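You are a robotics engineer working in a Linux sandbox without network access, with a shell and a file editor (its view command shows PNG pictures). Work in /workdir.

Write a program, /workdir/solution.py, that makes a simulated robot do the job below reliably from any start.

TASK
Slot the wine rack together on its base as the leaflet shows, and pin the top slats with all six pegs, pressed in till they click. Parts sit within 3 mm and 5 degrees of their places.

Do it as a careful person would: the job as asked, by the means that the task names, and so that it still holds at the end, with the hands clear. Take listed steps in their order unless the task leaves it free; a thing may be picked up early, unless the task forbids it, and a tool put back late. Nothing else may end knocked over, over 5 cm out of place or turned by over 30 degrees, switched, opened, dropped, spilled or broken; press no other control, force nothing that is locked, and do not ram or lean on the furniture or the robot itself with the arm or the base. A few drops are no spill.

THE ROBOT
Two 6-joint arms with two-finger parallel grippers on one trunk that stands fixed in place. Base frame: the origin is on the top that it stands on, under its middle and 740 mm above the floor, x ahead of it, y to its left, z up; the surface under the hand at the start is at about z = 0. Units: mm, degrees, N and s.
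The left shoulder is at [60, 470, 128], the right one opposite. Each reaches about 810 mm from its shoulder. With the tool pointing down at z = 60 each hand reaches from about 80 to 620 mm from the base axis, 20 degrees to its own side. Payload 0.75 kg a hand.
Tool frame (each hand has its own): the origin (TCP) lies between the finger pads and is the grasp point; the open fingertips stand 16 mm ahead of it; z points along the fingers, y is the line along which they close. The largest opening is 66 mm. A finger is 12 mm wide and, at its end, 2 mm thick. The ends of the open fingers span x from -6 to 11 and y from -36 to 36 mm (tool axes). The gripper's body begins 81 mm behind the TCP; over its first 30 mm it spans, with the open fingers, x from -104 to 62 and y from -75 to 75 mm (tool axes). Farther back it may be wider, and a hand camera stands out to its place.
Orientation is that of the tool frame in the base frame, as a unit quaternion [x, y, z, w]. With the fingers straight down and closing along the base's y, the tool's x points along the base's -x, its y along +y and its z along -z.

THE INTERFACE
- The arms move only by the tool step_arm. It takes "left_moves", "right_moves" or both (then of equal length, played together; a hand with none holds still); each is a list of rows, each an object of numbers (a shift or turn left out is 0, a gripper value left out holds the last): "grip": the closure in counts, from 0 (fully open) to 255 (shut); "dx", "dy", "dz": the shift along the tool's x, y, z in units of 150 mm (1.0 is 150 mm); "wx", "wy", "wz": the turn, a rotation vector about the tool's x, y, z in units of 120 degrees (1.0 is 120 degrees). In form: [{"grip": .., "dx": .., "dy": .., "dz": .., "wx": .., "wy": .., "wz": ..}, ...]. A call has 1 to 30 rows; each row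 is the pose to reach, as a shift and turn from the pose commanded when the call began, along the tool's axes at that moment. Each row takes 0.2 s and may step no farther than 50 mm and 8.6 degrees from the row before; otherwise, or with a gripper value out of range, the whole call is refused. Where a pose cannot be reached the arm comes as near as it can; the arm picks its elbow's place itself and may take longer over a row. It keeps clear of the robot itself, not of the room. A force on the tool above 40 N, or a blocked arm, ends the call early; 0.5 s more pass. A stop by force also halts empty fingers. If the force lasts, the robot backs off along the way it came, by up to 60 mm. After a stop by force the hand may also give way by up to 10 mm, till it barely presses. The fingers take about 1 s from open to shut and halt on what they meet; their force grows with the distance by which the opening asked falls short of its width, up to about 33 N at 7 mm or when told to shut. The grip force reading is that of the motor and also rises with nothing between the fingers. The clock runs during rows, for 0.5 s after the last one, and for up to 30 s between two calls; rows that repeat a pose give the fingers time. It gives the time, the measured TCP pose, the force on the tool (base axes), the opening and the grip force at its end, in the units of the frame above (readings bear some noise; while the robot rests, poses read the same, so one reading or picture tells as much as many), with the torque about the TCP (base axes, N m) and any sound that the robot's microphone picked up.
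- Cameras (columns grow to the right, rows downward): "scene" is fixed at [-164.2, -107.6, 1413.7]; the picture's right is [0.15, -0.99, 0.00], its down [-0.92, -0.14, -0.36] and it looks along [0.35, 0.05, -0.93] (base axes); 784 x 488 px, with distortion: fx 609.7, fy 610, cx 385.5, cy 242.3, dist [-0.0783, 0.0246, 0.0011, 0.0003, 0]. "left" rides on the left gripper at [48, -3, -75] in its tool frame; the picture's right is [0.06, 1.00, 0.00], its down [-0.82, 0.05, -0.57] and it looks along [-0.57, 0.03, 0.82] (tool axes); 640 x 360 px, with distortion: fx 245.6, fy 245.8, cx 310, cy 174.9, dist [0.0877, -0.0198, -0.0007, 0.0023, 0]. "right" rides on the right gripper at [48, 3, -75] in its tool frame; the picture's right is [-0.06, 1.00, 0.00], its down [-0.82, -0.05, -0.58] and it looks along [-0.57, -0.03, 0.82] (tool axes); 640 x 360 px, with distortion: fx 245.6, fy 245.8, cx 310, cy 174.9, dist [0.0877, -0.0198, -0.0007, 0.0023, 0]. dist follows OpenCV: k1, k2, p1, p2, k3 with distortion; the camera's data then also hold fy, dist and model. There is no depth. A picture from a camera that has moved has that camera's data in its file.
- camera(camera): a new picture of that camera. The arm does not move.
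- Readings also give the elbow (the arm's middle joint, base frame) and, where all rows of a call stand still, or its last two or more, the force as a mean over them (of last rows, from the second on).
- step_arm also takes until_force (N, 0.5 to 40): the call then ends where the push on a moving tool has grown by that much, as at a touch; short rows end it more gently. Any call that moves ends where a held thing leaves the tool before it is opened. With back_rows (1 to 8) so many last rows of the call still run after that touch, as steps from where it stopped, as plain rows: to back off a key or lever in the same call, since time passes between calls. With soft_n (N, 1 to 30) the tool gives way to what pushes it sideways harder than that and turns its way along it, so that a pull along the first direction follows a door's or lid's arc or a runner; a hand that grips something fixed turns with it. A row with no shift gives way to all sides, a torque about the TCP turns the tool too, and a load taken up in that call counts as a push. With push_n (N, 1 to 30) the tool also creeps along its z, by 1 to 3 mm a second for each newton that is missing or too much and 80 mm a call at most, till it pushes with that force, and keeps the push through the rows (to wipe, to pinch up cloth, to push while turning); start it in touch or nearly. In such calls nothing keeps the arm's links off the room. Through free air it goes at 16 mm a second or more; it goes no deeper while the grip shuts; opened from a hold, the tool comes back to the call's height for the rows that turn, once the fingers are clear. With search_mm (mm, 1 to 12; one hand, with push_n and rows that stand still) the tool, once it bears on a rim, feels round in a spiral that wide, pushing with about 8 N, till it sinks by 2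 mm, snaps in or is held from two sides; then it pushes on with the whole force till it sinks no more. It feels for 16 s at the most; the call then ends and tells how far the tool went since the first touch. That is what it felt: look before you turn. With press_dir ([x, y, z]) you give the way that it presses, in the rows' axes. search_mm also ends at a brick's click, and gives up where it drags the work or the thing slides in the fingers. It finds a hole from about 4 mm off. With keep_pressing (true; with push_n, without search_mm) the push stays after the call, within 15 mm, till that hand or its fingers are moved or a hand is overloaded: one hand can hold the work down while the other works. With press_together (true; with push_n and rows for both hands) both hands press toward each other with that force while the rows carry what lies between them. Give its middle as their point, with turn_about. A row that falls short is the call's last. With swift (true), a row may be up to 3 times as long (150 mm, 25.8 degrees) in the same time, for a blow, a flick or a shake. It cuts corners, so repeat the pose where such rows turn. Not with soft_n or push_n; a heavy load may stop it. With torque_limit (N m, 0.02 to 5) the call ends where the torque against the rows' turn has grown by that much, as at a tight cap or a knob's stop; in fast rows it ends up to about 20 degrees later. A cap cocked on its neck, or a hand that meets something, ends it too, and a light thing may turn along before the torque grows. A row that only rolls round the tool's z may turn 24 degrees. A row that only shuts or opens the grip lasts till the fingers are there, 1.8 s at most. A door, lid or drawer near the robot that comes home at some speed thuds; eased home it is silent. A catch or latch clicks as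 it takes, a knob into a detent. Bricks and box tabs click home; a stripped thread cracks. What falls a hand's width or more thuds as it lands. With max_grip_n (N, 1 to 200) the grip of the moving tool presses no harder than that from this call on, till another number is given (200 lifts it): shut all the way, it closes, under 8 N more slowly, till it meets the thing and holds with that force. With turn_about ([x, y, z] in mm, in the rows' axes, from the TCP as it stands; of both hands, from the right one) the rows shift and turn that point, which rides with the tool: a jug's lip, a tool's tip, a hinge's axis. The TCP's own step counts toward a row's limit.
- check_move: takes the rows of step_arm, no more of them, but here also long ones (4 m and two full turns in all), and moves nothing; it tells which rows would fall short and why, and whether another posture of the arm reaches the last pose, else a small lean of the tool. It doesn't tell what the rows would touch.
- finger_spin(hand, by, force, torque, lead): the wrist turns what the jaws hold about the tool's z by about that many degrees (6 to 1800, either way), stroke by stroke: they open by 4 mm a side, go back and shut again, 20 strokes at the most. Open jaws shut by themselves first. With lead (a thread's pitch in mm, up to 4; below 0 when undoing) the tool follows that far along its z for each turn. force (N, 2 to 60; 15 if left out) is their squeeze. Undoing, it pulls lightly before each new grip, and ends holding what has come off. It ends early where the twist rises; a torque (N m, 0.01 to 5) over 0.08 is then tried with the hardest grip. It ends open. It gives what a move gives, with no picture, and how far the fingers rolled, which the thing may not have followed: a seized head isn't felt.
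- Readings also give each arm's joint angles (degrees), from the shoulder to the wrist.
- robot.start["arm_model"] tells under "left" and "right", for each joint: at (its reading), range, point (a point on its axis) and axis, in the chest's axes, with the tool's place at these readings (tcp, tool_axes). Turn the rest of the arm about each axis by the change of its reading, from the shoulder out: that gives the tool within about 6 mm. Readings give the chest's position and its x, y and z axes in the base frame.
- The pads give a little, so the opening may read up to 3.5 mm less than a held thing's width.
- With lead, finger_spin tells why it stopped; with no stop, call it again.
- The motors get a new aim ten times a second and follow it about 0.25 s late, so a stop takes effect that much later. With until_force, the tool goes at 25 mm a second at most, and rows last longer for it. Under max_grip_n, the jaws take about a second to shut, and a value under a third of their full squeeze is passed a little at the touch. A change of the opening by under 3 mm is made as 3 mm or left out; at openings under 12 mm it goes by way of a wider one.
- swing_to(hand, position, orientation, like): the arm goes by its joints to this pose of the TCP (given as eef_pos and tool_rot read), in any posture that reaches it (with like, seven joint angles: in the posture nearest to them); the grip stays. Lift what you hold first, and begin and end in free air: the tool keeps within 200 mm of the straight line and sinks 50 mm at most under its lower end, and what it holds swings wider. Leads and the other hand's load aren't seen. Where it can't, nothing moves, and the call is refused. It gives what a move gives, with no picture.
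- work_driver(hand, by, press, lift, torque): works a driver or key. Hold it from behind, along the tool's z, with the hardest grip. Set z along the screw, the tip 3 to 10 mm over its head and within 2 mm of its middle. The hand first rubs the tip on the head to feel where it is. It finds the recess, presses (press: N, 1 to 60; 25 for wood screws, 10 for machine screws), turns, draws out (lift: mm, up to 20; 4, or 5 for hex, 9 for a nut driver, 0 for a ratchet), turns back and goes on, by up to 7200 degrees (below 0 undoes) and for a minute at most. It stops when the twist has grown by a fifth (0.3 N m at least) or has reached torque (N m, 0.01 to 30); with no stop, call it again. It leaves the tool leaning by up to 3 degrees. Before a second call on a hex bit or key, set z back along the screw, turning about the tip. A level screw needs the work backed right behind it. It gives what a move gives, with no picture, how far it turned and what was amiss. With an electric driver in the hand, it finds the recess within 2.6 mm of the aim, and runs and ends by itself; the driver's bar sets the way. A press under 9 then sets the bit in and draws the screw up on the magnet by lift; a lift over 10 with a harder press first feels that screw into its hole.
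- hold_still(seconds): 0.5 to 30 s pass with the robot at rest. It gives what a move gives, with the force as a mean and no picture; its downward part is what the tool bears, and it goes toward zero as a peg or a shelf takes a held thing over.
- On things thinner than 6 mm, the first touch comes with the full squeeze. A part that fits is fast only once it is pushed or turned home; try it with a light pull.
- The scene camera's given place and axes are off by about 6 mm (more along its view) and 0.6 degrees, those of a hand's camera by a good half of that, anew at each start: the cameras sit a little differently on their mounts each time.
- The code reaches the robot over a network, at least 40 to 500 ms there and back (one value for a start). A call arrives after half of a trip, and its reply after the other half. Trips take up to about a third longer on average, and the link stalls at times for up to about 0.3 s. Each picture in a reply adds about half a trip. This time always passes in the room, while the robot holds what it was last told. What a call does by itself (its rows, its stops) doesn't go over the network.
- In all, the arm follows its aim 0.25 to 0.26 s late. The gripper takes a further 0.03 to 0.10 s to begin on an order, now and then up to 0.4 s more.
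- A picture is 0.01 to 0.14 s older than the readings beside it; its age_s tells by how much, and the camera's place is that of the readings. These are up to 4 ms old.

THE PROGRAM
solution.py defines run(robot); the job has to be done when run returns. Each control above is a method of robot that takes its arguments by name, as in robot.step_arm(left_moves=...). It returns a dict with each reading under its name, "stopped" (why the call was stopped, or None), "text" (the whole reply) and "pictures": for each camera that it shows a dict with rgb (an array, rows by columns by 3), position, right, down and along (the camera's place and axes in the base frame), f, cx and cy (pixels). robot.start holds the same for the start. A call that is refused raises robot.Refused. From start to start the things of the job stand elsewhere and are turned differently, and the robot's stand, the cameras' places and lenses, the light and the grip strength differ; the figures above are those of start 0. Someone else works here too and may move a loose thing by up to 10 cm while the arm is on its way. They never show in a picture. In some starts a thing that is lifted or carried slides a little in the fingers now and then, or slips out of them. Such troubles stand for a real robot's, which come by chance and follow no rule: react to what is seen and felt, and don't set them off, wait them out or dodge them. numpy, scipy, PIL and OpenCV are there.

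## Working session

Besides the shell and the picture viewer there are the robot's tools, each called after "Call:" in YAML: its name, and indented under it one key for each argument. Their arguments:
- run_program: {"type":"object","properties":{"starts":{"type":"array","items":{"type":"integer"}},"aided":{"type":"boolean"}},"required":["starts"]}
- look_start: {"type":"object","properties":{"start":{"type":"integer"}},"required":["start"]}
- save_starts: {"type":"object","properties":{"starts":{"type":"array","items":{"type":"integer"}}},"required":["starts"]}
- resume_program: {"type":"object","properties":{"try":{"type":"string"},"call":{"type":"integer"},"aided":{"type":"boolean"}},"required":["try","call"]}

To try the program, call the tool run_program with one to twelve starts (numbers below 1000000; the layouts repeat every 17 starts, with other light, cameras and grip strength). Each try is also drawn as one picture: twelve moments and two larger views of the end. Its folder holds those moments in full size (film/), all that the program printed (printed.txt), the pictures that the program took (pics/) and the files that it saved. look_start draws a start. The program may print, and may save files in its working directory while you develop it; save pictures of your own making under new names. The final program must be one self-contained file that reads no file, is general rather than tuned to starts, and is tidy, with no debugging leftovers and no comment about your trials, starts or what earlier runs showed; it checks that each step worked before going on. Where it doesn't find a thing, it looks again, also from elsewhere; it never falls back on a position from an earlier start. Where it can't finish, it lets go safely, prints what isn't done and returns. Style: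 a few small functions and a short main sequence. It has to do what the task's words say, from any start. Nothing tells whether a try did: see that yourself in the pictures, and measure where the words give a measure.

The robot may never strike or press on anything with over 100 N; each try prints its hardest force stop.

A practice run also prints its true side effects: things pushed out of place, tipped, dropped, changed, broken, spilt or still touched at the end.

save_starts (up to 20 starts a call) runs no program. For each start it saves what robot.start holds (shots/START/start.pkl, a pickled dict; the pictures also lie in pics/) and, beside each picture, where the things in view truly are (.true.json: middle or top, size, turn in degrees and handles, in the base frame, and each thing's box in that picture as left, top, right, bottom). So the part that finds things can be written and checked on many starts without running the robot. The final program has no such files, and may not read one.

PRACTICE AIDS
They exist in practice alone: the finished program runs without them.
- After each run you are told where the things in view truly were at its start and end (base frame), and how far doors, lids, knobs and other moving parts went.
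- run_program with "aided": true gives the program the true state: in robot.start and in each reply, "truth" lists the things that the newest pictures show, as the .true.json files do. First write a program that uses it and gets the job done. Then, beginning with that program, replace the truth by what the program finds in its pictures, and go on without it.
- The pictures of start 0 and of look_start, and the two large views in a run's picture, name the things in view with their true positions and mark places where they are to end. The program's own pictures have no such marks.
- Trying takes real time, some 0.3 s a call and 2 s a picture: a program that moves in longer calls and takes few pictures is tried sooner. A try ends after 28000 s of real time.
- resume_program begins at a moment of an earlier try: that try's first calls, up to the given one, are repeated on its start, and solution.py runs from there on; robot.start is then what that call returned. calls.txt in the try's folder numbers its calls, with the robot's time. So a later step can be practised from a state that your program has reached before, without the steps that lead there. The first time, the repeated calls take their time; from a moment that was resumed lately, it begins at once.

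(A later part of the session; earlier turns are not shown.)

```bash
cd /workdir && cat src/c_*.py
```

```text
# ---------------------------------------------------------------- arms

UPPER_ARM, ELBOW_OFFSET, FOREARM, HAND = 300.0, 60.0, 300.0, 199.7
JOINT_AXES = (2, 1, 1, 2, 1, 2)
LOWEST = np.array([-150, -75, 15, -170, 12, -170.0])
HIGHEST = np.array([150, 69, 170, 170, 123, 170.0])
OPEN = 66.0
# A joint comes to rest SAG beyond its command, and friction holds it back by STICK. Both have a fixed part
# and a part for each 100 mm of the lever by which the hand's weight acts on the joint.
SAG = np.array([[0, -0.15, 0.33, 0, 0, 0], [0, 0.32, 0, 0.42, 0.25, 0]])
STICK = np.array([[0.16, 0.25, 0.37, 0.13, 0.22, 0.15], [0, 0.17, 0, 0, 0, 0]])
STIFFNESS = np.array([5.0, 4.6, 4.3, 1.9, 2.6, 0.25])  # N m for a degree
NEGLIGIBLE = np.array([0.045, 0.045, 0.06, 0.15, 0.1, 0.25])

TIP_X, TIP_WIDTH = 3.2, 12.4
FINGER_CORNERS = [(TIP_X * (z > 0) + side * x, y, z) for side in (-1, 1) for x, y, z in (
    (TIP_WIDTH / 2, 0, 16), (TIP_WIDTH / 2, 2, 16), (16.5, 26, -34), (24, 28, -48), (31, 0, -57), (24, 28, -60),
    (20, 35, -81), (18, 0, -81))]
FINGERS = [Hull(np.array(FINGER_CORNERS) * [1, side, 1]) for side in (1, -1)]
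LINK_BOXES = [
    (0, (-55, -60, -70), (55, 60, 30)),
    (1, (-20, -25, 0), (20, 25, 300)),
    (2, (-80, -55, -25), (25, 55, 60)),
    (2, (-20, -28, 60), (20, 28, 170)),
    (3, (-28, -35, -130), (28, 35, 22)),
    (4, (-28, -34, -12), (45, 34, 70)),
    (5, (-35, -25, -132), (25, 25, -105)),
    (5, (-22, -76, -108), (22, 76, -78)),
    (5, (22, -10, -88), (61, 10, -66)),
    (5, (-105, -24, -140), (-35, 24, -88))]
LINKS = [(frame, box_hull(low, high)) for frame, low, high in LINK_BOXES]


def chain(q):
    """The six link frames, seen from the shoulder; the last is the tool."""
    F = [turn('z', q[..., 0])]
    F.append(F[-1] @ turn('y', q[..., 1]))
    F.append(F[-1] @ shift(ELBOW_OFFSET, 0, UPPER_ARM) @ turn('y', q[..., 2]))
    F.append(F[-1] @ shift(0, 0, FOREARM) @ turn('z', q[..., 3]))
    F.append(F[-1] @ turn('y', q[..., 4]))
    F.append(F[-1] @ turn('z', q[..., 5]) @ shift(0, 0, HAND))
    return F


def unchain(T):
    """Joint angles for tool poses seen from the shoulder; NaN where they are too far."""
    wrist = T[..., :3, 3] - HAND * T[..., :3, 2]
    upper, kink = np.hypot(UPPER_ARM, ELBOW_OFFSET), np.arctan2(ELBOW_OFFSET, UPPER_ARM)
    cosine = (norm(wrist) ** 2 - upper ** 2 - FOREARM ** 2) / (2 * upper * FOREARM)
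    bend = np.arccos(np.where(np.abs(cosine) <= 1, cosine, np.nan))
    raised = (np.arctan2(norm(wrist[..., :2]), wrist[..., 2]) - kink
              - np.arctan2(FOREARM * np.sin(bend), upper + FOREARM * np.cos(bend)))
    waist, shoulder, elbow = np.degrees([np.arctan2(wrist[..., 1], wrist[..., 0]), raised, bend + kink])
    M = inverse(turn('z', waist) @ turn('y', shoulder + elbow)) @ T
    hand = np.degrees([np.arctan2(M[..., 1, 2], M[..., 0, 2]), np.arccos(np.clip(M[..., 2, 2], -1, 1)),
                       np.arctan2(M[..., 2, 1], -M[..., 2, 0])])
    return np.stack([waist, shoulder, elbow, *hand], -1)


def joint_torques(q, along, force):
    """What a force on the hand, this far from the wrist, does to each joint (N m)."""
    F = chain(q)
    point = (F[5] @ shift(0, 0, along - HAND))[..., :3, 3]
    return np.stack([np.cross(f[..., :3, axis], point - f[..., :3, 3]) @ force / 1000
                     for f, axis in zip(F, JOINT_AXES)], -1)


def lag(q, ways):
    """How far the joints are commanded beyond q to get there, each moving one way or the other or not at all."""
    levers = joint_torques(q, 100, [0, 0, -10])
    return ways * (STICK[0] + STICK[1] * levers) - SAG[0] - SAG[1] * levers


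def picture_pose(picture):
    T = shift(*picture['position'])
    T[:3, :3] = Rotation.from_matrix(np.array([picture[k] for k in ('right', 'down', 'along')]).T).as_matrix()
    return T


class Arm:
    """One arm with its camera, and what has been learnt about its true geometry."""
    DOUBT = np.r_[[3.0] * 6, 5, 5, 5, 0.4, 0.4, 0.01, 3, 3, 5, 0.5, 0.5, 0.5]

    def __init__(self, name, side, start):
        self.name, self.side = name, side
        self.shoulder = self.root = shift(60, 470 * side, 128)
        self.offset = np.zeros(6)
        self.read(start)
        self.given_mount = self.mount = inverse(self.as_read(self.q)) @ picture_pose(start['pictures'][name])
        self.command, self.bias, self.ways = self.q, np.zeros(6), np.zeros(6)
        self.load = self.grip = None

    def read(self, reply):
        T = shift(*reply[self.name + '_eef_pos'])
        T[:3, :3] = Rotation.from_quat(reply[self.name + '_tool_rot']).as_matrix()
        self.q = unchain(inverse(self.shoulder) @ T)
        self.width, self.angles = reply[self.name + '_width'], reply[self.name + '_joint angles']

    def as_read(self, q):
        return self.shoulder @ chain(q)[5]

    def frames(self, q):
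        return [self.root @ F for F in chain(q + self.offset)]

    def pose(self):
        return self.frames(self.q)[5]

    def solve(self, T):
        """The joint readings that truly put the tool at T; NaN where it cannot get."""
        q = unchain(inverse(self.root) @ T) - self.offset
        return np.where(np.all((q > LOWEST) & (q < HIGHEST), -1)[..., None], q, np.nan)

    def commands_for(self, postures):
        """The joint commands that make the arm pass through these postures in spite of sag and friction."""
        drift, ways = 0, []
        for step in np.diff(np.vstack([self.q, postures]), axis=0):
            drift = np.clip(drift + step / NEGLIGIBLE, -1, 1)
            ways.append(np.round(0.55 * drift))
        self.ways = ways[-1]
        return postures + lag(postures, np.array(ways)) - self.bias

    def parked(self):
        return unchain(inverse(self.shoulder) @ pointing(270, 440 * self.side, 310, -60 * self.side, 5))

    def solids(self, q):
        F = self.frames(q)
        fingers = [(hull, F[5] @ shift(0, side * self.width / 2)) for hull, side in zip(FINGERS, (1, -1))]
        return fingers + [(hull, F[k]) for k, hull in LINKS]

    def posture_at(self, picture):
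        return unchain(inverse(self.shoulder) @ picture_pose(picture) @ inverse(self.given_mount))

    def camera(self, q):
        """The camera's pose, and how it changes with the unknowns."""
        F = self.frames(q)
        T = F[5] @ self.mount
        joints = [carry_over(inverse(f) @ T)[:, 3 + axis] for f, axis in zip(F, JOINT_AXES)]
        return T, np.c_[np.array(joints).T, carry_over(inverse(self.root) @ T), np.eye(6)]

    def nudge(self, step):
        self.offset = self.offset + step[:6]
        self.root, self.mount = self.root @ twist(step[6:12]), self.mount @ twist(step[12:])


class SceneCamera:
    DOUBT = np.array([6, 6, 12, 0.6, 0.6, 0.6])
    name = 'scene'

    def __init__(self, start):
        self.T = picture_pose(start['pictures']['scene'])

    def posture_at(self, picture):
        return None

    def camera(self, q):
        return self.T, np.eye(6)

    def nudge(self, step):
        self.T = self.T @ twist(step)
```

```bash
cd /workdir && cat src/d_*.py
```

```text
# ---------------------------------------------------------------- seeing

def lookup(image, pixels):
    flat = pixels.reshape(-1, pixels.shape[-2], 2).astype(np.float32)
    found = cv2.remap(image, flat, None, cv2.INTER_LINEAR, borderMode=cv2.BORDER_REPLICATE)
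    return found.reshape(pixels.shape[:-1] + image.shape[2:])


def ramp(value, low, high):
    return np.clip((value - low) / (high - low), 0, 1)


def hidden(eye, points, solids, margin=0.0):
    """Tells which points lie behind any of the posed solids."""
    out, along = np.zeros(len(points), bool), 0.02 + 0.96 * np.linspace(0, 1, 12) ** 1.5
    for solid, T in solids:
        into = inverse(T @ solid.T)
        p = apply(into, points)
        ray = apply(into, eye) - p + 1e-9
        a, b = (solid.low - margin - p) / ray, (solid.high + margin - p) / ray
        near, far = np.minimum(a, b), np.maximum(a, b)
        enter = np.maximum(np.maximum(near[:, 0], near[:, 1]), np.maximum(near[:, 2], 0))
        leave = np.minimum(np.minimum(far[:, 0], far[:, 1]), np.minimum(far[:, 2], 1))
        i = np.flatnonzero((leave > enter) & ~out)
        if len(i):
            t = enter[i, None] + (leave - enter)[i, None] * along
            out[i] = solid.distance(p[i, None] + t[..., None] * ray[i, None]).min(1) < margin - 0.1
    return out


class Part:
    DOUBT = np.zeros(6)

    def __init__(self, kind):
        self.kind, self.T, self.slot, self.home = kind, None, None, False
        self.last_seen, self.plainness, self.failed_holds = None, 1.0, []

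    def lose(self):
        self.last_seen, self.T, self.slot, self.home = copy.copy(self), None, None, False

    def fallen(self):
        return self.kind is not PEG and self.T[2, 2] < 0.7

    def solids(self):
        return [(solid, self.T) for solid in self.kind.solids]

    def middle(self):
        return apply(self.T, self.kind.middle)

    def nudge(self, step):
        self.T = self.T @ twist(step)


class Sight:
    """A picture with its camera model."""
    DOUBT = np.array([0.3, 0.3, 0.3, 0.06, 0.06, 0.06])

    def __init__(self, owner, picture, arms):
        self.owner, self.q = owner, owner.posture_at(picture)
        self.postures = [(arm, arm.q) for arm in arms]
        self.focal = np.array([picture['f'], picture['fy']], np.float32)
        self.centre = np.array([picture['cx'], picture['cy']], np.float32)
        self.distortion = [float(k) for k in picture['dist'][:4]]
        self.image = cv2.GaussianBlur(picture['rgb'].astype(np.float32), (0, 0), 0.6)
        self.size, self.wobble = np.array(self.image.shape[1::-1]), np.eye(4)
        self.refresh()

    def nudge(self, step):
        self.wobble = self.wobble @ twist(step)
        self.refresh()

    def refresh(self):
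        T, self.leverage = self.owner.camera(self.q)
        self.T = T @ self.wobble

    def pixels(self, local):
        depth = np.maximum(local[..., 2], 1)
        x, y = local[..., 0] / depth, local[..., 1] / depth
        k1, k2, p1, p2 = self.distortion
        r = np.minimum(x * x + y * y, 2.6)
        a, xy = 1 + r * (k1 + k2 * r), 2 * x * y
        return np.stack([x * a + p1 * xy + p2 * (r + 2 * x * x),
                         y * a + p2 * xy + p1 * (r + 2 * y * y)], -1) * self.focal + self.centre

    def project(self, points):
        return self.pixels(apply(inverse(self.T).astype(points.dtype), points))

    def shows(self, pixels, border=3):
        u, v = pixels[..., 0], pixels[..., 1]
        return (u > border) & (v > border) & (u < self.size[0] - 1 - border) & (v < self.size[1] - 1 - border)

    def table_colours(self):
        x, y = combinations(np.arange(150, 550, 10.0), np.arange(-550, 551, 10.0))
        pixels = self.project(np.c_[x, y, 0 * x])
        colours = lookup(self.image, pixels)[self.shows(pixels)]
        return colours[(colours[:, 1] > 70) & (colours[:, 1] < 220)]

    def classify(self, table):
        """Maps how much each pixel looks like light wood, dark wood and bare table."""
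        smooth = cv2.GaussianBlur(self.image, (0, 0), 0.7)
        red, green, blue = cv2.split(cv2.log((smooth + 10) / (table + 10).astype(np.float32)))
        redness, yellowness = red - green, green - blue
        glare, gloom = ramp(smooth[..., 0], 225, 245), 1 - ramp(green, -0.7, -0.3)
        light = ramp(yellowness - 0.5 * np.maximum(redness, 0) + 0.05 * glare - 0.06 * gloom, 0.07, 0.15)
        dark = (1 - light) * ramp(redness, 0.05, 0.11) * ramp(redness - yellowness, 0.02, 0.08)
        self.classes = cv2.merge([light, dark, (1 - light - dark) * ramp(green, -0.9, -0.65)])

    def trace(self, parts, others=()):
        """For each part, the edge samples that this camera can see."""
        self.refresh()
        facing = [self.facing_edges(part) for part in parts]
        points = np.vstack([apply(p.T, E[:, :3] + 0.4 * unit(E[:, 6:9] + E[:, 9:12])) for p, E in zip(parts, facing)])
        eye = self.T[:3, 3]
        clear = ~hidden(eye, points, self.robot_solids(), 1.5)
        clear[clear] = ~hidden(eye, points[clear], [s for part in [*parts, *others] for s in part.solids()])
        groups = np.split(clear, np.cumsum([len(E) for E in facing])[:-1])
        return [Trace(self, part, E[keep]) for part, E, keep in zip(parts, facing, groups) if keep.sum() > 3]

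    def robot_solids(self):
        solids = [solid for arm, q in self.postures for solid in arm.solids(q)]
        return [(hull, T) for hull, T in solids if hull.distance(apply(inverse(T), self.T[:3, 3])) > 4]

    def silhouette(self, points):
        """A mask of the pixels that a convex thing covers."""
        local, mask = apply(inverse(self.T), points), np.zeros(self.image.shape[:2], np.uint8)
        if (local[:, 2] > 10).any():
            outline = cv2.convexHull(np.round(self.pixels(local[local[:, 2] > 10])).astype(np.int32))
            cv2.polylines(cv2.fillConvexPoly(mask, outline, 1), [outline], True, 1, 4)
        return mask > 0

    def facing_edges(self, part):
        E, A = part.kind.edges, inverse(self.T) @ part.T
        view = unit(inverse(A)[:3, 3] - E[:, :3])
        one, other = (view * E[:, 6:9]).sum(1), (view * E[:, 9:12]).sum(1)
        outline = (one > 0) != (other > 0)
        crease = ((E[:, 6:9] * E[:, 9:12]).sum(1) < 0.8) & (np.minimum(one, other) > 0.1)
        local = apply(A, E[:, :3])
        return np.c_[E, outline][(outline | crease) & (local[:, 2] > 20) & self.shows(self.pixels(local))]


class Trace:
    """The visible edges of one part in one picture."""

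    def __init__(self, sight, part, edges):
        self.sight, self.part, self.edges = sight, part, edges
        self.outline, self.across, self.matched = edges[:, 13], np.abs(edges[:, 3]) < 0.7, 0 * edges[:, 0]
        self.place()

    def place(self):
        E, pixels = self.edges, self.sight.pixels
        self.A = inverse(self.sight.T) @ self.part.T
        self.local, R = apply(self.A, E[:, :3]), self.A[:3, :3].T
        self.at = pixels(self.local)
        along = pixels(self.local + 0.5 * E[:, 3:6] @ R) - self.at
        outward = pixels(self.local + 0.2 * (E[:, 6:9] + E[:, 9:12]) @ R) - self.at
        normal = unit(along)[:, ::-1] * [1, -1]
        self.normal = normal * np.where((outward * normal).sum(1) < 0, -1, 1)[:, None]
        self.weight = np.minimum(norm(along) * E[:, 12] / 2, 1.5)

    def evidence(self, moves, reach):
        """How well the edges would lie on the picture after each of these moves in the camera's axes."""
        pick = slice(None, None, 1 + len(self.edges) * len(moves) // 40000)
        moves = moves.astype(np.float32)
        at = self.sight.pixels(self.local[pick].astype(np.float32) @ np.swapaxes(moves[:, :3, :3], 1, 2)
                               + moves[:, None, :3, 3])
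        step = (reach * self.normal[pick]).astype(np.float32)
        anything, colour = np.ones(3, 'f'), np.eye(3, dtype='f')[self.part.kind.colour]
        change = np.abs(lookup(self.sight.image, at - step) - lookup(self.sight.image, at + step)) @ anything
        inner, outer = (lookup(self.sight.classes, at + k * step) for k in (-1, 1))
        edge = outer @ anything * change / (change + 60) + outer @ (anything - colour) * self.outline[pick]
        score = inner @ colour * edge - 0.3 * inner @ (anything - colour)
        return (score * self.sight.shows(at, 0)) @ self.weight[pick] * pick.step

    def match(self, spread):
        """Distances to the nearest fitting edges in the picture, and how clear those are."""
        reach = int(np.ceil(2.5 * spread)) + 3
        steps = np.arange(-reach, reach + 1)
        normal = self.normal[:, None]
        line, beside = self.at[:, None] + steps[:, None] * normal, 1.2 * normal[..., ::-1] * [-1, 1]
        colours = sum(lookup(self.sight.image, line + k * beside) for k in (-1, 0, 1)) / 3
        slope = norm(colours[:, 2:] - colours[:, :-2])
        contrast = (slope / ((colours[:, 2:] + colours[:, :-2]).sum(2) / 4 + 40))[:, 1:-1] ** 2
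        inside = lookup(self.sight.classes, line[:, 2:-2] - 2 * normal)[..., self.part.kind.colour]
        peak = (slope[:, 1:-1] >= slope[:, :-2]) & (slope[:, 1:-1] > slope[:, 2:])
        clarity = contrast / (contrast + 0.01) * (0.15 + 0.85 * inside) * peak
        best = (clarity * np.exp(-0.5 * (steps[2:-2] / (spread + 0.5)) ** 2)).argmax(1)
        row = np.arange(len(best))
        a, m, c = slope[row, best], slope[row, best + 1], slope[row, best + 2]
        fine = np.clip(0.5 * (a - c) / np.minimum(a - 2 * m + c, -1e-6), -0.5, 0.5)
        return steps[2:-2][best] + fine, clarity[row, best]

    def equations(self, spread):
        """Normal equations for a small twist of the part in its own axes."""
        self.place()
        error, clarity = self.match(spread)
        weight = self.weight * clarity / (1 + (error / (0.6 * spread)) ** 2)
        self.matched = self.weight * (np.abs(error) < 1) * ramp(clarity, 0.05, 0.3)
        moved = self.sight.pixels(self.local + 0.1 * self.A[:3, :3].T[:, None])
        slope = 10 * ((moved - self.at) * self.normal).sum(2).T
        J = np.c_[slope, np.radians(np.cross(self.edges[:, :3], slope))]
        return J.T * weight @ J, J.T @ (weight * error)


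def best_step(score, covariance, reaches, samples, seed=0):
    """Searches the likely steps for the one that scores best, at ever finer scales."""
    random, best = np.random.default_rng(seed), np.zeros(len(covariance))
    centre = best
    for reach in reaches:
        steps = random.multivariate_normal(centre, covariance, samples, method='eigh', check_valid='ignore')
        steps[:2] = best, centre
        elite = steps[np.argsort(-score(steps, reach))[:samples // 16]]
        best, centre = elite[0], elite[:len(elite) // 2].mean(0)
        covariance = 0.8 * (elite - centre).T @ (elite - centre) / len(elite) + 0.1 * covariance
    return best


class Belief:
    """A Kalman filter over the cameras' true geometry and the poses of all parts."""

    def __init__(self, things):
        ends = np.cumsum([len(thing.DOUBT) for thing in things])
        self.slots = {thing: np.arange(end - len(thing.DOUBT), end) for thing, end in zip(things, ends)}
        self.P, self.strayed = np.zeros((ends[-1], ends[-1])), np.zeros(ends[-1])
        for thing in things:
            self.forget(thing, np.diag(thing.DOUBT ** 2))

    def covariance(self, thing):
        return self.P[np.ix_(self.slots[thing], self.slots[thing])]

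    def forget(self, thing, covariance):
        i = self.slots[thing]
        self.P[i], self.P[:, i], self.strayed[i] = 0, 0, 0
        self.P[np.ix_(i, i)] = covariance + 1e-5 * np.eye(len(i))

    def push(self, thing, step):
        thing.nudge(step)
        self.strayed = self.strayed.copy()
        self.strayed[self.slots[thing]] += step

    def loosen(self, parts, doubt, frame):
        """Allows for the parts having moved together by about doubt, in the axes of frame."""
        G = np.zeros((len(self.P), 6))
        for part in parts:
            G[self.slots[part]] = carry_over(inverse(frame) @ part.T) * doubt
        self.P = self.P + G @ G.T

    def update(self, traces, spreads, keep=True):
        """Fits everything to the traced edges; with keep, the filter also grows surer."""
        sights = list(dict.fromkeys(trace.sight for trace in traces))
        known = len(self.P)
        slots = {**self.slots, **{s: known + 6 * k + np.arange(6) for k, s in enumerate(sights)}}
        prior = np.diag(np.r_[np.zeros(known), np.tile(Sight.DOUBT ** -2, len(sights))])
        prior[:known, :known] = np.linalg.inv(self.P)
        total = np.r_[self.strayed, np.ravel([untwist(s.wobble) for s in sights])]
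        for spread in spreads:
            H, b = prior.copy(), -prior @ total
            for trace in traces:
                h, g = trace.equations(spread)
                back = -carry_over(trace.A)
                J = np.c_[np.eye(6), back, back @ trace.sight.leverage] / spread
                i = np.r_[slots[trace.part], slots[trace.sight], slots[trace.sight.owner]]
                H[np.ix_(i, i)] += J.T @ h @ J
                b[i] += J.T @ g / spread
            step = np.linalg.solve(H, b)
            total += step
            for thing, i in slots.items():
                if getattr(thing, 'T', True) is not None:
                    thing.nudge(step[i])
        self.strayed = total[:known] * (not keep)
        if keep:
            P = np.linalg.inv(H)[:known, :known]
            self.P = (P + P.T) / 2


def agreement(traces, parts=None):
    """The share of the traced edges, or of these parts', that was found in the pictures, and their amount."""
    traces = [trace for trace in traces if parts is None or trace.part in parts]
    amount = sum(trace.weight.sum() for trace in traces)
    return sum(trace.matched.sum() for trace in traces) / (amount + 1e-9), amount


def likeness(traces, parts=None):
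    """Like agreement, but the edges across a part, which alone show a shift along it, have to fit as well."""
    share, amount = agreement(traces, parts)
    found, sought = 5 + sum(np.array([trace.matched, trace.weight]) @ trace.across
                            for trace in traces if parts is None or trace.part in parts) + np.zeros(2)
    return min(share, found / sought), amount
```

```bash
cd /workdir && cat src/e_*.py
```

```text
# ---------------------------------------------------------------- finding parts on the table

CELL, CORNER, CELLS = 3.0, np.array([-12.0, -696.0]), (268, 464)


def unexplained(sight, known):
    """The picture's class maps without what the robot and the known parts account for."""
    sight.refresh()
    classes = sight.classes.copy()
    for part in known:
        classes[sight.silhouette(apply(part.T, part.kind.points)), :BARE] = 0
    for hull, T in sight.robot_solids():
        classes[sight.silhouette(apply(T, hull.corners))] = 0
    return classes


def votes(sights, maps, colour, level):
    """From -1 to 1 for each cell at this height: is it filled with this colour, as seen from all sides?"""
    x, y = np.meshgrid(*((np.arange(n // 4) * 4 + 1.5) * CELL + c for n, c in zip(CELLS, CORNER)))
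    total = np.zeros(CELLS[::-1] + (3,), np.float32)
    for sight, classes in zip(sights, maps):
        local = apply(inverse(sight.T), np.dstack([x, y, 0 * x + level])).astype(np.float32)
        sharpness = cv2.resize(np.minimum(sight.focal[0] / norm(local), 1) * (local[..., 2] > 0), CELLS)[..., None]
        total += sharpness * cv2.remap(classes, cv2.resize(sight.pixels(local), CELLS), None, cv2.INTER_LINEAR)
    return (total[..., colour] - total[..., BARE]) / (total.sum(2) + 0.4)


def stencils(kind, rest):
    """For a few heights, weights that reward the part's section and punish the space round it."""
    reach = int(norm(apply(rest, kind.edges[:, :3])[:, :2]).max() / CELL) + 6
    x, y = np.meshgrid(*[np.arange(-reach, reach + 1) * CELL] * 2)
    top = apply(rest, kind.edges[:, :3])[:, 2].max()
    levels = (0.35 * top, 0.8 * top, top + 22)
    distances = [distance_to(kind.wood, apply(inverse(rest), np.dstack([x, y, 0 * x + z]))) for z in levels]
    near = cv2.dilate(np.uint8(np.minimum(*distances[:2]) < 0), np.ones((9, 9), np.uint8)) > 0
    out = []
    for level, distance in zip(levels, distances):
        inside, ring = distance < 0, near & (distance > 3)
        weights = inside / max(inside.sum(), 1) - 0.5 * ring / ring.sum()
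        out.append((level, np.float32(weights * (0.4 if inside.any() else 0.2) * 1.4)))
    return out


def candidates(sights, known, kind, rest):
    """Likely poses of a part of this kind on the table, best first."""
    maps = [unexplained(sight, known) for sight in sights]
    layers = [(votes(sights, maps, kind.colour, level), weights) for level, weights in stencils(kind, rest)]
    headings = {PEG: range(0, 360, 15), LEAFLET: range(-130, -49, 3)}.get(kind, range(0, 180, 3))
    best, best_heading = np.full(CELLS[::-1], -9, np.float32), np.zeros(CELLS[::-1])
    for heading in headings:
        score = 0
        for layer, weights in layers:
            M = cv2.getRotationMatrix2D((len(weights) // 2,) * 2, -heading, 1)
            score += cv2.filter2D(layer, -1, cv2.warpAffine(weights, M, weights.shape), borderType=cv2.BORDER_CONSTANT)
        best_heading[score > best] = heading
        best = np.maximum(best, score)
    j, i = np.nonzero((best == cv2.dilate(best, np.ones((7, 7), np.uint8))) & (best > 0.05))
    order = np.argsort(-best[j, i])[:40]
    i, j = i[order], j[order]
    return shift(CORNER[0] + CELL * i, CORNER[1] + CELL * j) @ turn('z', best_heading[j, i]) @ rest


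def overlap(part, others):
    """How deep the part reaches into any of the others."""
    return max([-distance_to(b.kind.solids, apply(inverse(b.T) @ a.T, a.kind.inner_points)).min()
                for other in others for a, b in ((part, other), (other, part))], default=-99)


def remember(*things):
    return [(thing, dict(vars(thing))) for thing in things]


def restore(states):
    for thing, state in states:
        vars(thing).update(state)


class Scene:
    """The parts, the cameras, and what is believed about them."""

    def __init__(self, start):
        self.arms = [Arm('left', 1, start), Arm('right', -1, start)]
        self.overview = SceneCamera(start)
        self.parts = [Part(kind) for kind, count in (
            (BASE, 1), (HOLDER, 1), (DRILLED, 2), (NOTCHED, 2), (RAIL, 4), (SLAT, 3), (LEAFLET, 1), (PEG, 6))
            for _ in range(count)]
        self.base, self.table_colour, self.random = self.parts[0], {}, np.random.default_rng(0)
        self.belief, self.phantoms = Belief([*self.arms, self.overview, *self.parts]), []

    def known(self, but=()):
        return [part for part in self.parts if part.T is not None and part not in but]

    def missing(self):
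        return [part for part in self.parts if part.T is None]

    def loose(self):
        return [part for part in self.known() if part.kind in HOLDS and not part.home]

    def rack(self):
        return [self.base] + [part for part in self.known() if part.slot is not None]

    def fast(self):
        """The parts that cannot move but with the base: pressed pegs, and parts with others on top."""
        top = max((part.slot[2, 3] for part in self.rack()[1:]), default=0)
        return [part for part in self.parts if part.home and (part.kind is PEG or part.slot[2, 3] < top)]

    def solids(self, but=()):
        return [solid for part in self.known([*but, *(arm.load for arm in self.arms)]) for solid in part.solids()]

    def other(self, arm):
        return self.arms[arm is self.arms[0]]

    def room(self, arm, solids, other_at=None):
        """What this arm has to keep clear of; the other arm is taken to be parked unless its posture is given."""
        other = self.other(arm)
        if other_at is None:
            return Room(TABLE + FIXTURES + solids + other.solids(other.parked()))
        return Room(TABLE + FIXTURES + solids + other.solids(other_at) + (other.load.solids() if other.load else []))

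    def set_down(self, part, T, doubt):
        """Takes the part to be resting at about T."""
        part.T = T @ part.kind.flip if part.kind in REVERSIBLE and T[2, 2] < -0.7 else T
        self.belief.forget(part, 0)
        self.slide([part], doubt)

    def unsettle(self, part, doubt):
        """Allows for the part having shifted and tipped by about doubt."""
        self.belief.loosen([part], doubt * np.array([1.5, 1, 1, 2, 0.7, 0.7]), part.T @ shift(*part.kind.middle))

    def slide(self, parts, doubt):
        """Allows for the parts having slid over the table together by about doubt."""
        heading = 120 / norm(parts[0].kind.high - parts[0].kind.low)
        self.belief.loosen(parts, doubt * np.array([1, 1, 0.01, 0.005, 0.005, heading]), shift(*parts[0].middle()))

    def traces(self, sights, parts):
        return [trace for sight in sights for trace in sight.trace(parts, self.known(parts))]

    def realign(self, parts, sights, reaches, covariance=None, samples=200):
        """Moves doubtful parts together to where they fit these pictures best, and tells how well."""
        traces = sorted(self.traces(sights, parts), key=lambda trace: -trace.weight.sum())[:4 + 2 * len(parts)]
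        frame = parts[0].T
        views = [inverse(trace.sight.T) @ frame for trace in traces]

        def score(steps, reach):
            moves = twist(steps)
            return sum(t.evidence(A @ moves @ inverse(A), reach) for t, A in zip(traces, views)) + np.zeros(len(steps))

        best = best_step(score, self.belief.covariance(parts[0]) if covariance is None else covariance, reaches, samples)
        for part in parts:
            part.T = frame @ twist(best) @ inverse(frame) @ part.T
        return score(best[None], 1.5)[0] / (agreement(traces)[1] + 20)

    def learn_colours(self, sights):
        for owner in (*self.arms, self.overview):
            colours = np.vstack([sight.table_colours() for sight in sights if sight.owner is owner])
            redness = colours[:, 0] / colours[:, 1]
            self.table_colour[owner] = np.median(colours[redness < np.percentile(redness, 50)], 0)
        for sight in sights:
            sight.classify(self.table_colour[sight.owner])

    def calibrate(self, owner, sights, seed=0):
        """Learns a camera's true geometry from its pictures of the known parts; tells how well they fit then."""
        for share, reaches in ((1.0, (14, 12, 10, 8, 6)), (0.1, (6, 5, 4, 3, 2, 2))):
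            traces = self.traces(sights, self.known())
            step = best_step(lambda steps, reach: sum(t.evidence(twist(-steps @ t.sight.leverage.T), reach)
                                                      for t in traces) + np.zeros(len(steps)),
                             share * self.belief.covariance(owner), reaches, 400, seed)
            self.belief.push(owner, step)
        self.belief.update(self.traces(sights, self.known()), (3, 2, 2), keep=False)
        traces = self.traces(sights, self.known())
        self.belief.update(traces, (1.5, 1, 1), keep=False)
        return agreement(traces)[0]

    def find_base(self, sights):
        """Finds the base in the overview and calibrates both arms on it."""
        overviews, guesses = [sight for sight in sights if sight.owner is self.overview], []
        for source in (overviews, sights):
            for T in candidates(source, [], BASE, BASE.rest)[:4]:
                self.set_down(self.base, T, 15.0)
                guesses.append((self.realign([self.base], overviews[-2:], (6, 4, 2.5, 1.5)), self.base.T))
        for _, T in sorted(guesses, key=lambda guess: -guess[0])[:3]:
            self.set_down(self.base, T, 15.0)
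            before = remember(self.belief, self.overview, *self.arms, *sights)
            self.belief.update(self.traces(overviews, [self.base]), (2, 1, 1))
            if all(self.calibrate_surely(arm, [s for s in sights if s.owner is arm]) for arm in self.arms):
                return
            restore(before)
        self.base.T = None

    def calibrate_surely(self, arm, sights):
        things = self.belief, self.base, self.overview, *self.arms, *sights
        before, tries = remember(*things), []
        while len(tries) < 5 and not any(fit > 0.75 for fit, _ in tries):
            restore(before)
            tries.append((self.calibrate(arm, sights, len(tries)), remember(*things)))
        fit, state = max(tries, key=lambda attempt: attempt[0])
        restore(state)
        self.belief.update(self.traces(sights, [self.base]), (1,))
        return fit > 0.55

    def place_missing(self, missing, sights, rejected):
        """Puts each missing part on the best free candidate."""
        for kind in dict.fromkeys(part.kind for part in missing):
            found = iter(candidates(sights, self.known(), kind, kind.rest))
            for part in [part for part in missing if part.kind is kind]:
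                if not any(self.try_candidate(part, T, self.near_enough(part, sights), rejected) for T in found):
                    part.T = None

    def near_enough(self, part, sights):
        return [sight for sight in sights if part.kind is not PEG or sight.owner is not self.overview]

    def place_lost(self, part, sights):
        """Puts a part where it fits best: where it was last seen, or standing, lying or leaning somewhere else."""
        kind, others, fits = part.kind, self.known(), [(0.2, None)]
        rests = [kind.lying(turn('x', angle)) for angle in (0, 90, -90)[:3 - (kind in REVERSIBLE)]] * (kind is not PEG)
        for T in [part.last_seen.T] + [T for rest in rests for T in candidates(sights, others, kind, rest)[:3]]:
            for doubt in (0.5, 6.0)[:1 + (kind is not PEG)]:
                self.set_down(part, T, 4.0)
                self.unsettle(part, doubt)
                fit = self.realign([part], self.near_enough(part, sights), (6, 4, 2.5, 1.5), samples=300)
                fits.append((fit * (overlap(part, others) < 4), part.T))
        part.T = max(fits, key=lambda fit: fit[0])[1]
        if part.T is not None:
            self.set_down(part, part.T, 2.0)
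            self.unsettle(part, 2.0)

    def try_candidate(self, part, T, sights, rejected):
        part.T, small, fits = T, part.kind is PEG, []
        if any(kind is part.kind and norm(part.middle() - at) < 10 for kind, at in rejected):
            return False
        if overlap(part, self.known([part])) > (2.5 if small or part.kind is SLAT else 3.5):
            return False
        about = shift(*part.middle())
        for T in [T] + [about @ turn('z', 180) @ inverse(about) @ T] * small:
            self.set_down(part, T, 6.0 if part.kind in (PEG, LEAFLET) else 2.5)
            fits.append((self.realign([part], sights, (4, 2.5, 1.5)), part.T))
        fit, T = max(fits, key=lambda fit: fit[0])
        self.set_down(part, T, 3.0)
        return not small or fit > 0.4 and overlap(part, self.known([part])) < 2.5

    def sort_boards(self, boards, sights):
        """Tells the drilled boards from the notched ones by their top edges."""
        def fit(part, kind):
            guess = Part(kind)
            guess.T = part.T
            traces = [trace for sight in sights for trace in sight.trace([guess], self.known([part]))]
            for trace in traces:
                trace.equations(1)
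            return agreement(traces)[0]

        kinds = sorted((part.kind for part in boards), key=lambda kind: kind is NOTCHED)
        for part, kind in zip(sorted(boards, key=lambda p: fit(p, NOTCHED) - fit(p, DRILLED)), kinds):
            part.kind = kind

    def recalibrate_overview(self, sights):
        self.belief.forget(self.overview, np.diag(self.overview.DOUBT ** 2) / 4)
        overviews = [sight for sight in sights if sight.owner is self.overview]
        self.calibrate(self.overview, overviews[-1:])
        self.belief.update(self.traces(overviews, self.known()), (1,))

    def find(self, sights):
        """Looks for all missing parts in these pictures: first the large ones, then the pegs."""
        for small in (False, True):
            wanted, rejected = [part for part in self.missing() if (part.kind is PEG) == small], list(self.phantoms)
            for part in wanted:
                if part.last_seen:
                    self.place_lost(part, sights)
            self.sift(wanted, sights)
            for _ in range(4):
                missing = [part for part in wanted if part.T is None and (small or not part.last_seen)]
                self.place_missing(missing, sights, rejected)
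                wrong = self.sift(missing, sights)
                rejected += wrong
                if not wrong:
                    break
        self.belief.update(self.traces(sights, self.known()), (1,))

    def sift(self, parts, sights):
        """Fits those of the parts that have just been placed, and takes back the ones that do not show there."""
        fresh, wrong = [part for part in parts if part.T is not None], []
        traces = self.fit_fresh(fresh, sights) if fresh else []
        for part in fresh:
            share, amount = likeness([t for t in traces if self.near_enough(part, [t.sight])], [part])
            if share < (0.53 if part.kind is PEG else 0.45) or amount < 15:
                wrong.append((part.kind, part.middle()))
                part.T = None
            elif part.last_seen and norm(part.middle() - part.last_seen.middle()) < 3:
                part.slot, part.home, part.plainness = part.last_seen.slot, part.last_seen.home, 0.6 * part.plainness
        return wrong

    def fit_fresh(self, fresh, sights):
        self.belief.update(self.traces(sights, self.known()), (2, 1.5), keep=False)
        self.sort_boards([part for part in fresh if part.kind in (NOTCHED, DRILLED)], sights)
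        for part in fresh:
            if part.kind is not PEG:
                self.realign([part], sights, (4, 2.5, 1.5), np.diag([15.0 ** 2, 0, 0, 0, 0, 0]), 64)
        traces = self.traces(sights, self.known())
        self.belief.update(traces, (1.5, 1, 1), keep=False)
        return traces

    def follow(self, sights, doubtful=()):
        """Follows all parts in new pictures; those that are no longer where they were count as missing."""
        for part in self.known(self.rack() + [arm.load for arm in self.arms]):
            self.slide([part], 0.15)
        self.slide(self.rack(), 0.3)
        for arm in self.arms:
            self.belief.P[arm_joints := self.belief.slots[arm][:6], arm_joints] += 0.01 ** 2
        for part in doubtful:
            self.realign([part], sights, (6, 4, 2.5, 1.5))
        traces = self.traces(sights, self.known())
        self.belief.update(traces, (2.5, 1.5, 1, 1))
        astray = [part for part in self.known() if self.is_astray(part, traces)]
        for part in astray:
            if part.slot is None or self.base not in astray:
                self.chase(part, sights)
        return traces

    def is_astray(self, part, traces):
        """Tells whether the part is not where it was thought to be. The base stands for all that is fast on it."""
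        fast = self.fast()
        share, amount = likeness(traces, [part, *fast * (part is self.base)])
        if part.kind is PEG:
            return share < 0.22 * part.plainness and amount > 25 and not part.home
        return share < (0.15 if part in fast else 0.35) * part.plainness and amount > (100 if part in fast else 60)

    def chase(self, part, sights):
        """Seeks a part ever farther from where it was; if it is not there, it counts as missing."""
        group = self.rack() if part is self.base else [part]
        before = remember(self.belief, self.overview, *self.arms, *self.parts, *sights)
        holder = next((arm for arm in self.arms if arm.load is part), None)
        for far in (1, 4, 8)[:2 + (part is self.base)]:
            if holder:
                self.belief.loosen(group, [4 * far, 1, 4 * far, 2, 6 * far + 12 * (part.kind is PEG), 2], holder.pose())
            elif part.slot is not None or part.fallen():
                self.unsettle(part, 2.5 * far)
            else:
                self.slide(group, 7.0 * (far if part is self.base else 1))
            self.realign(group, sights, (10, 7, 5, 3, 2, 1.5), samples=300 * far)
            traces = self.traces(sights, group)
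            self.belief.update(traces, (2.5, 1.5, 1, 1))
            share, amount = likeness(traces)
            if share > 0.45 and amount > 15:
                part.home = part.home and misfit(self, part, part.slot).max() < 3
                return
            restore(before)
        if holder or part is self.base:
            part.plainness *= 0.8
            raise Trouble('the %s cannot be made out' % part.kind.name)
        part.lose()
```

```bash
cd /workdir && cat src/f_*.py
```

```text
# ---------------------------------------------------------------- keeping clear

def cloud(hull, spacing):
    """Points spread over the skin of a convex solid."""
    corners = hull.corners
    points = (corners + np.linspace(0, 1, 41)[:, None, None, None] * (corners[:, None] - corners)).reshape(-1, 3)
    points = points[hull.distance(points) > -1]
    return np.vstack([corners, points[np.unique(np.round(points / spacing), axis=0, return_index=True)[1]]])


FINGER_CLOUDS = [cloud(hull, 11) for hull in FINGERS]
HAND_CLOUDS = [cloud(hull, 14) for frame, hull in LINKS if frame == 5]
ARM_CLOUDS = [(frame, cloud(hull, 32)) for frame, hull in LINKS if 1 < frame < 5]
TABLE = [(box_hull((-60, -900, -300), (900, 900, -3)), np.eye(4))]
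FIXTURES = [(box_hull(low, high), np.eye(4)) for low, high in (
    ((815, -900, 0), (900, 900, 900)), ((-300, 780, 0), (900, 900, 900)), ((-300, -900, 0), (900, -780, 900)),
    ((-300, -50, 0), (48, 50, 900)), ((-300, -200, 250), (0, 200, 900)))] + [
    (round_hull([(radius, 0), (radius, height)]), shift(60, y))
    for y in (470, -470) for radius, height in ((108, 12), (68, 78), (52, 160))]


def hand(tools, opening):
    """The pieces of a hand at these poses, fingers first, each as points, poses and extra room wanted."""
    fingers = [(points, tools @ shift(0, side * opening / 2), 0) for points, side in zip(FINGER_CLOUDS, (1, -1))]
    return fingers + [(points, tools, 3) for points in HAND_CLOUDS]


def bodies(arm, q, opening, load=None):
    """The moving pieces of an arm in these postures. Its load may slide down in the fingers."""
    F = arm.frames(q)
    out = hand(F[5], opening) + [(points, F[frame], 10) for frame, points in ARM_CLOUDS]
    return out + [(load.kind.points, shift(0, 0, -slide) @ F[5] @ arm.grip, -slide / 4) for slide in (0, 36) if load]


class Room:
    """Posed solids to keep clear of."""

    def __init__(self, solids):
        self.solids = [solid for solid, _ in solids]
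        self.into = inverse(np.array([T @ solid.T for solid, T in solids]))
        self.low, self.high = (np.array([[getattr(s, end)] for s in self.solids]) for end in ('low', 'high'))

    def gaps(self, pieces, enough=25.0):
        """How near the pieces come to anything, for each of their poses."""
        gap = np.full(len(pieces[0][1]), enough)
        for points, poses, extra in pieces:
            middle = (points.min(0) + points.max(0)) / 2
            local = (poses @ np.r_[middle, 1] @ np.swapaxes(self.into, 1, 2))[..., :3]
            rough = norm(local - np.clip(local, self.low, self.high)) - norm(points - middle).max() - extra
            for k in np.flatnonzero((rough < gap).any(1)):
                near = np.flatnonzero((rough[k] < gap) & (gap > 0))
                A = self.into[k] @ poses[near]
                exact = self.solids[k].distance(points @ np.swapaxes(A[:, :3, :3], 1, 2) + A[:, None, :3, 3])
                gap[near] = np.minimum(gap[near], exact.min(1) - extra)
        return gap


OWN_FOOT = Room([(round_hull([(r, -128), (r, top)]), np.eye(4)) for r, top in ((123, -35), (53, 48))])
LEVERS = np.array([10, 10, 8, 4, 5, 2.5])


def allowed(q, opening):
    """The robot keeps a hand away from the foot of its arm, and goes by its readings in that."""
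    return OWN_FOOT.gaps(hand(chain(q)[5], opening), 1.0) > 0


def between(a, b, step=10.0):
    return np.linspace(a, b, 2 + int(norm((b - a) * LEVERS) / step))


def stopovers(arm, ends, spread, random, count=150):
    """Random postures above both ends of a way and in between."""
    far = random.uniform(0, 1, (count, 1, 1))
    moves = far * (random.normal(0, 45 * spread, (count, 2, 3)) + [0, 0, 220])
    backed = arm.frames(ends)[5] @ shift(0, 0, -100 * far[..., 0] * random.uniform(0, 1, (count, 2)))
    above = arm.solve(shift(*np.moveaxis(moves, -1, 0)) @ backed)
    first, last = np.where(np.isnan(above), ends, above).swapaxes(0, 1)
    q = (first + random.uniform(-0.1, 1.1, (3, count, 1)) * (last - first)).reshape(-1, 6)
    q = np.vstack([*above, q + spread * random.normal([0, -12, -8, 0, 0, 0], [6, 14, 14, 8, 12, 15], q.shape)])
    return q[np.all((q > LOWEST) & (q < HIGHEST), 1)]


def shortest_way(nodes, passable):
    """Indices that lead from node 0 to node 1, trying each link only when it is wanted."""
    lengths, checked = norm((nodes[:, None] - nodes) * LEVERS) + 1, set()
    lengths[lengths > np.sort(lengths, 1)[:, :20].max(1, keepdims=True)] = np.inf
    for _ in range(150):
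        before, way = dijkstra(lengths, directed=False, indices=1, return_predecessors=True)[1], [0]
        while before[way[-1]] >= 0:
            way.append(before[way[-1]])
        blocked = [link for link in zip(way, way[1:]) if link not in checked and not passable(*nodes[list(link)])]
        checked.update(zip(way, way[1:]))
        if not blocked:
            return way[:len(way) * (len(way) > 1)]
        for a, b in blocked:
            lengths[a, b] = lengths[b, a] = np.inf


def route(arm, goal, room):
    """Postures that lead the arm to the goal clear of the room."""
    random, ends = np.random.default_rng(0), np.array([arm.q, goal])
    if np.isnan(goal).any():
        raise NoWay('out of reach of the %s arm' % arm.name)
    end_gaps = room.gaps(bodies(arm, ends, arm.width, arm.load))
    if end_gaps[1] < -2:
        raise NoWay('no room for the %s arm' % arm.name)

    def clear(q):
        away = norm((q[:, None] - ends) * LEVERS)
        wanted = np.minimum((0.7 * end_gaps - 1 + 0.06 * away).min(1), 20)
        gaps = room.gaps(bodies(arm, q, arm.width, arm.load), 21.0)
        return (gaps >= wanted) & (allowed(q, arm.width) | (away.min(1) < 25))

    def passable(a, b):
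        return clear(between(a, b)).all()

    if passable(*ends):
        return ends
    for spread in (0.7, 1.0, 1.5, 2.0):
        q = stopovers(arm, ends, spread, random)
        nodes = np.vstack([ends, q[clear(q)]])
        way = shortest_way(nodes, passable)
        if way:
            short = [0]
            while short[-1] < len(way) - 1:
                short.append(next(k for k in range(len(way) - 1, short[-1], -1)
                                  if k == short[-1] + 1 or passable(nodes[way[short[-1]]], nodes[way[k]])))
            return nodes[way][short]
    raise NoWay('no way for the %s arm' % arm.name)


# ---------------------------------------------------------------- choosing grasps

HOVER = 55.0


def backed_off(tool):
    """Where the empty hand comes from and goes back to."""
    return tool @ shift(12 * tool[..., 2, 0], 0, 12 * tool[..., 2, 2] - 38)


def lifted(tool):
    return shift(0, 0, HOVER) @ tool


def over_table(tools):
    """The tool poses, raised where the fingertips would meet the table."""
    tips = tools[..., 2, :] @ np.array([(x, y, 16, 1) for x in TIP_X + TIP_WIDTH / 2 * np.array([-1, 1])
                                        for y in (-10, 10)]).T
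    return shift(0, 0, np.maximum(1 - tips.min(-1), 0)) @ tools


class Holds:
    """Ways to hold one kind of part. Each family gives the fingertips' poses in the part's frame, the part's
    thickness there, the opening, the cost, and whether the hold is too rough for anything but moving the part."""

    def __init__(self, kind, *families):
        tools = np.vstack([family[0] for family in families]) @ shift(-TIP_X, 0, -16)
        columns = np.hstack([np.broadcast_arrays(*family[1:]) for family in families])
        room, pieces = Room([(solid, np.eye(4)) for solid in kind.solids]), hand(tools, columns[1])
        free = (room.gaps(pieces[:2]) > 0.6) & (room.gaps(pieces[2:]) > 3)
        self.tools, self.rough = tools[free], columns[3, free] > 0
        self.thickness, self.openings, self.costs = columns[:3, free]

    def suit(self, T):
        """Tells which holds keep the hand off the table for a part at T."""
        tools = over_table(T @ self.tools)
        return (tools[:, 2, 2] < 0.1) & (Room(TABLE).gaps(hand(tools, self.openings), 3.0) > 2.5)


def face_holds(kind, offsets):
    """Rails and boards are held well down their faces; where it is tight, nearer to the top and opened less."""
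    x, lean, spin, way = combinations(offsets, np.arange(-60, 61, 10.0), (0, 180), range(3))
    depth, reach, opening, cost = np.array([(30, 16, 28, 0), (17, 16, 28, 1), (12, 11, 23, 3)])[way].T
    tips = pointing(x, 0, kind.high[2] - depth, 0, lean, spin) @ shift(0, 0, reach)
    return tips, 15, opening, (lean / 40) ** 2 + (x / 40) ** 2 + cost, False


def ear_holds(kind, notch_at):
    """One that lies flat is held by a corner, with one finger in the notch next to it."""
    end, lean, spin = combinations((-1, 1), np.arange(15, 61, 5.0), (0, 180))
    ear, (y, z) = kind.high[0] - notch_at - 8, TIP_WIDTH / 2 * np.array([f(np.radians(lean)) for f in (np.cos, np.sin)])
    tips = turn('x', -90) @ pointing(end * (kind.high[0] - ear / 2), y - 7, z - 6, -90, lean, spin)
    sides = [turn('z', a) @ T for a in (0, 180) for T in [np.eye(4), kind.flip][:1 + (kind in REVERSIBLE)]]
    return np.vstack([T @ tips for T in sides]), ear, ear + 8, np.tile((lean / 40) ** 2, len(sides)) + 6, True


def slat_holds():
    x, lean, spin = combinations((-112, -90, -60, -30, 0, 30, 60, 90, 112), np.arange(-60, 61, 10.0), (0, 180))
    tips = pointing(x, 0, 2 + TIP_WIDTH / 2 * np.abs(np.sin(np.radians(lean))), 0, lean, spin)
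    return tips, 40, 49, (lean / 40) ** 2 + (x / 40) ** 2, np.abs(x) > 60


def peg_holds():
    """Pegs are held by the head. Held askew, by the shaft or end to end, one can only be brought nearer."""
    ways = [(32.5, skew, 28, abs(skew) / 10) for skew in range(-20, 21, 10)]
    ways += [(15, skew, 22 + abs(skew) / 4, 2 + (skew / 30) ** 2) for skew in range(-60, 61, 10)]
    ways += [(19.5, skew, 50, 3 + abs(abs(skew) - 90) / 5) for skew in (-80, -70, 70, 80, 90)]
    way, back, lean, spin = combinations(range(len(ways)), (0, 180), np.arange(0, 56, 5.0), (0, 180))
    along, skew, opening, cost = np.array(ways)[way].T
    x, _, z = apply(PEG.rest, along[:, None] * [0, 0, 1]).T
    beyond = (z - 1.5 - TIP_WIDTH / 2 * np.sin(np.radians(lean))) / np.cos(np.radians(lean))
    tips = pointing(x, 0, z, 180 + skew + back, lean, spin) @ shift(0, 0, beyond)
    rough = (cost > 0) | (back > 0) | (lean < 10)
    return inverse(PEG.rest) @ tips, 16, opening, ((lean - 30 * ~rough) / 40) ** 2 + cost, rough


HOLDS = {RAIL: Holds(RAIL, face_holds(RAIL, (-84, 0, 84)), ear_holds(RAIL, HALF_SPAN)),
         **{kind: Holds(kind, face_holds(kind, (-30, 0, 30)), ear_holds(kind, RAIL_GAP)) for kind in (NOTCHED, DRILLED)},
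         SLAT: Holds(SLAT, slat_holds()), PEG: Holds(PEG, peg_holds())}


def rate(arm, tools, openings, room=None):
    """How awkward it is to come to each of these tool poses; infinite where it cannot be done."""
    shape, tools = tools.shape[:-2], tools.reshape(-1, 4, 4)
    q = arm.solve(np.array([tools, shift(0, 0, 14) @ tools, lifted(tools), backed_off(tools)]))
    cost = (6 / (np.minimum(q - LOWEST, HIGHEST - q).min(0) + 3)).sum(1) + np.ptp(q, axis=0).max(1) / 30
    able = np.ptp(q, axis=0).max(1) < 35
    if room and able.any():
        q, opening = q[:, able].reshape(-1, 6), np.tile(np.broadcast_to(openings, shape).ravel()[able], 4)
        gap = (room.gaps(bodies(arm, q, opening), 8.0) * allowed(q, opening)).reshape(4, -1).min(0)
        cost[able] += np.where(gap > 2.5, 2 / np.maximum(gap - 2, 0.5), np.inf)
    return np.where(able, cost, np.inf).reshape(shape)


def rate_holds(arm, kind, poses, room, chosen):
    """For each pose of a part and each hold, what it costs; holds not chosen are left infinite."""
    holds = HOLDS[kind]
    costs = np.full((len(poses), len(holds.costs)), np.inf)
    costs[:, chosen] = rate(arm, poses[:, None] @ holds.tools[chosen], holds.openings[chosen], room)
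    return costs + holds.costs / 2
```

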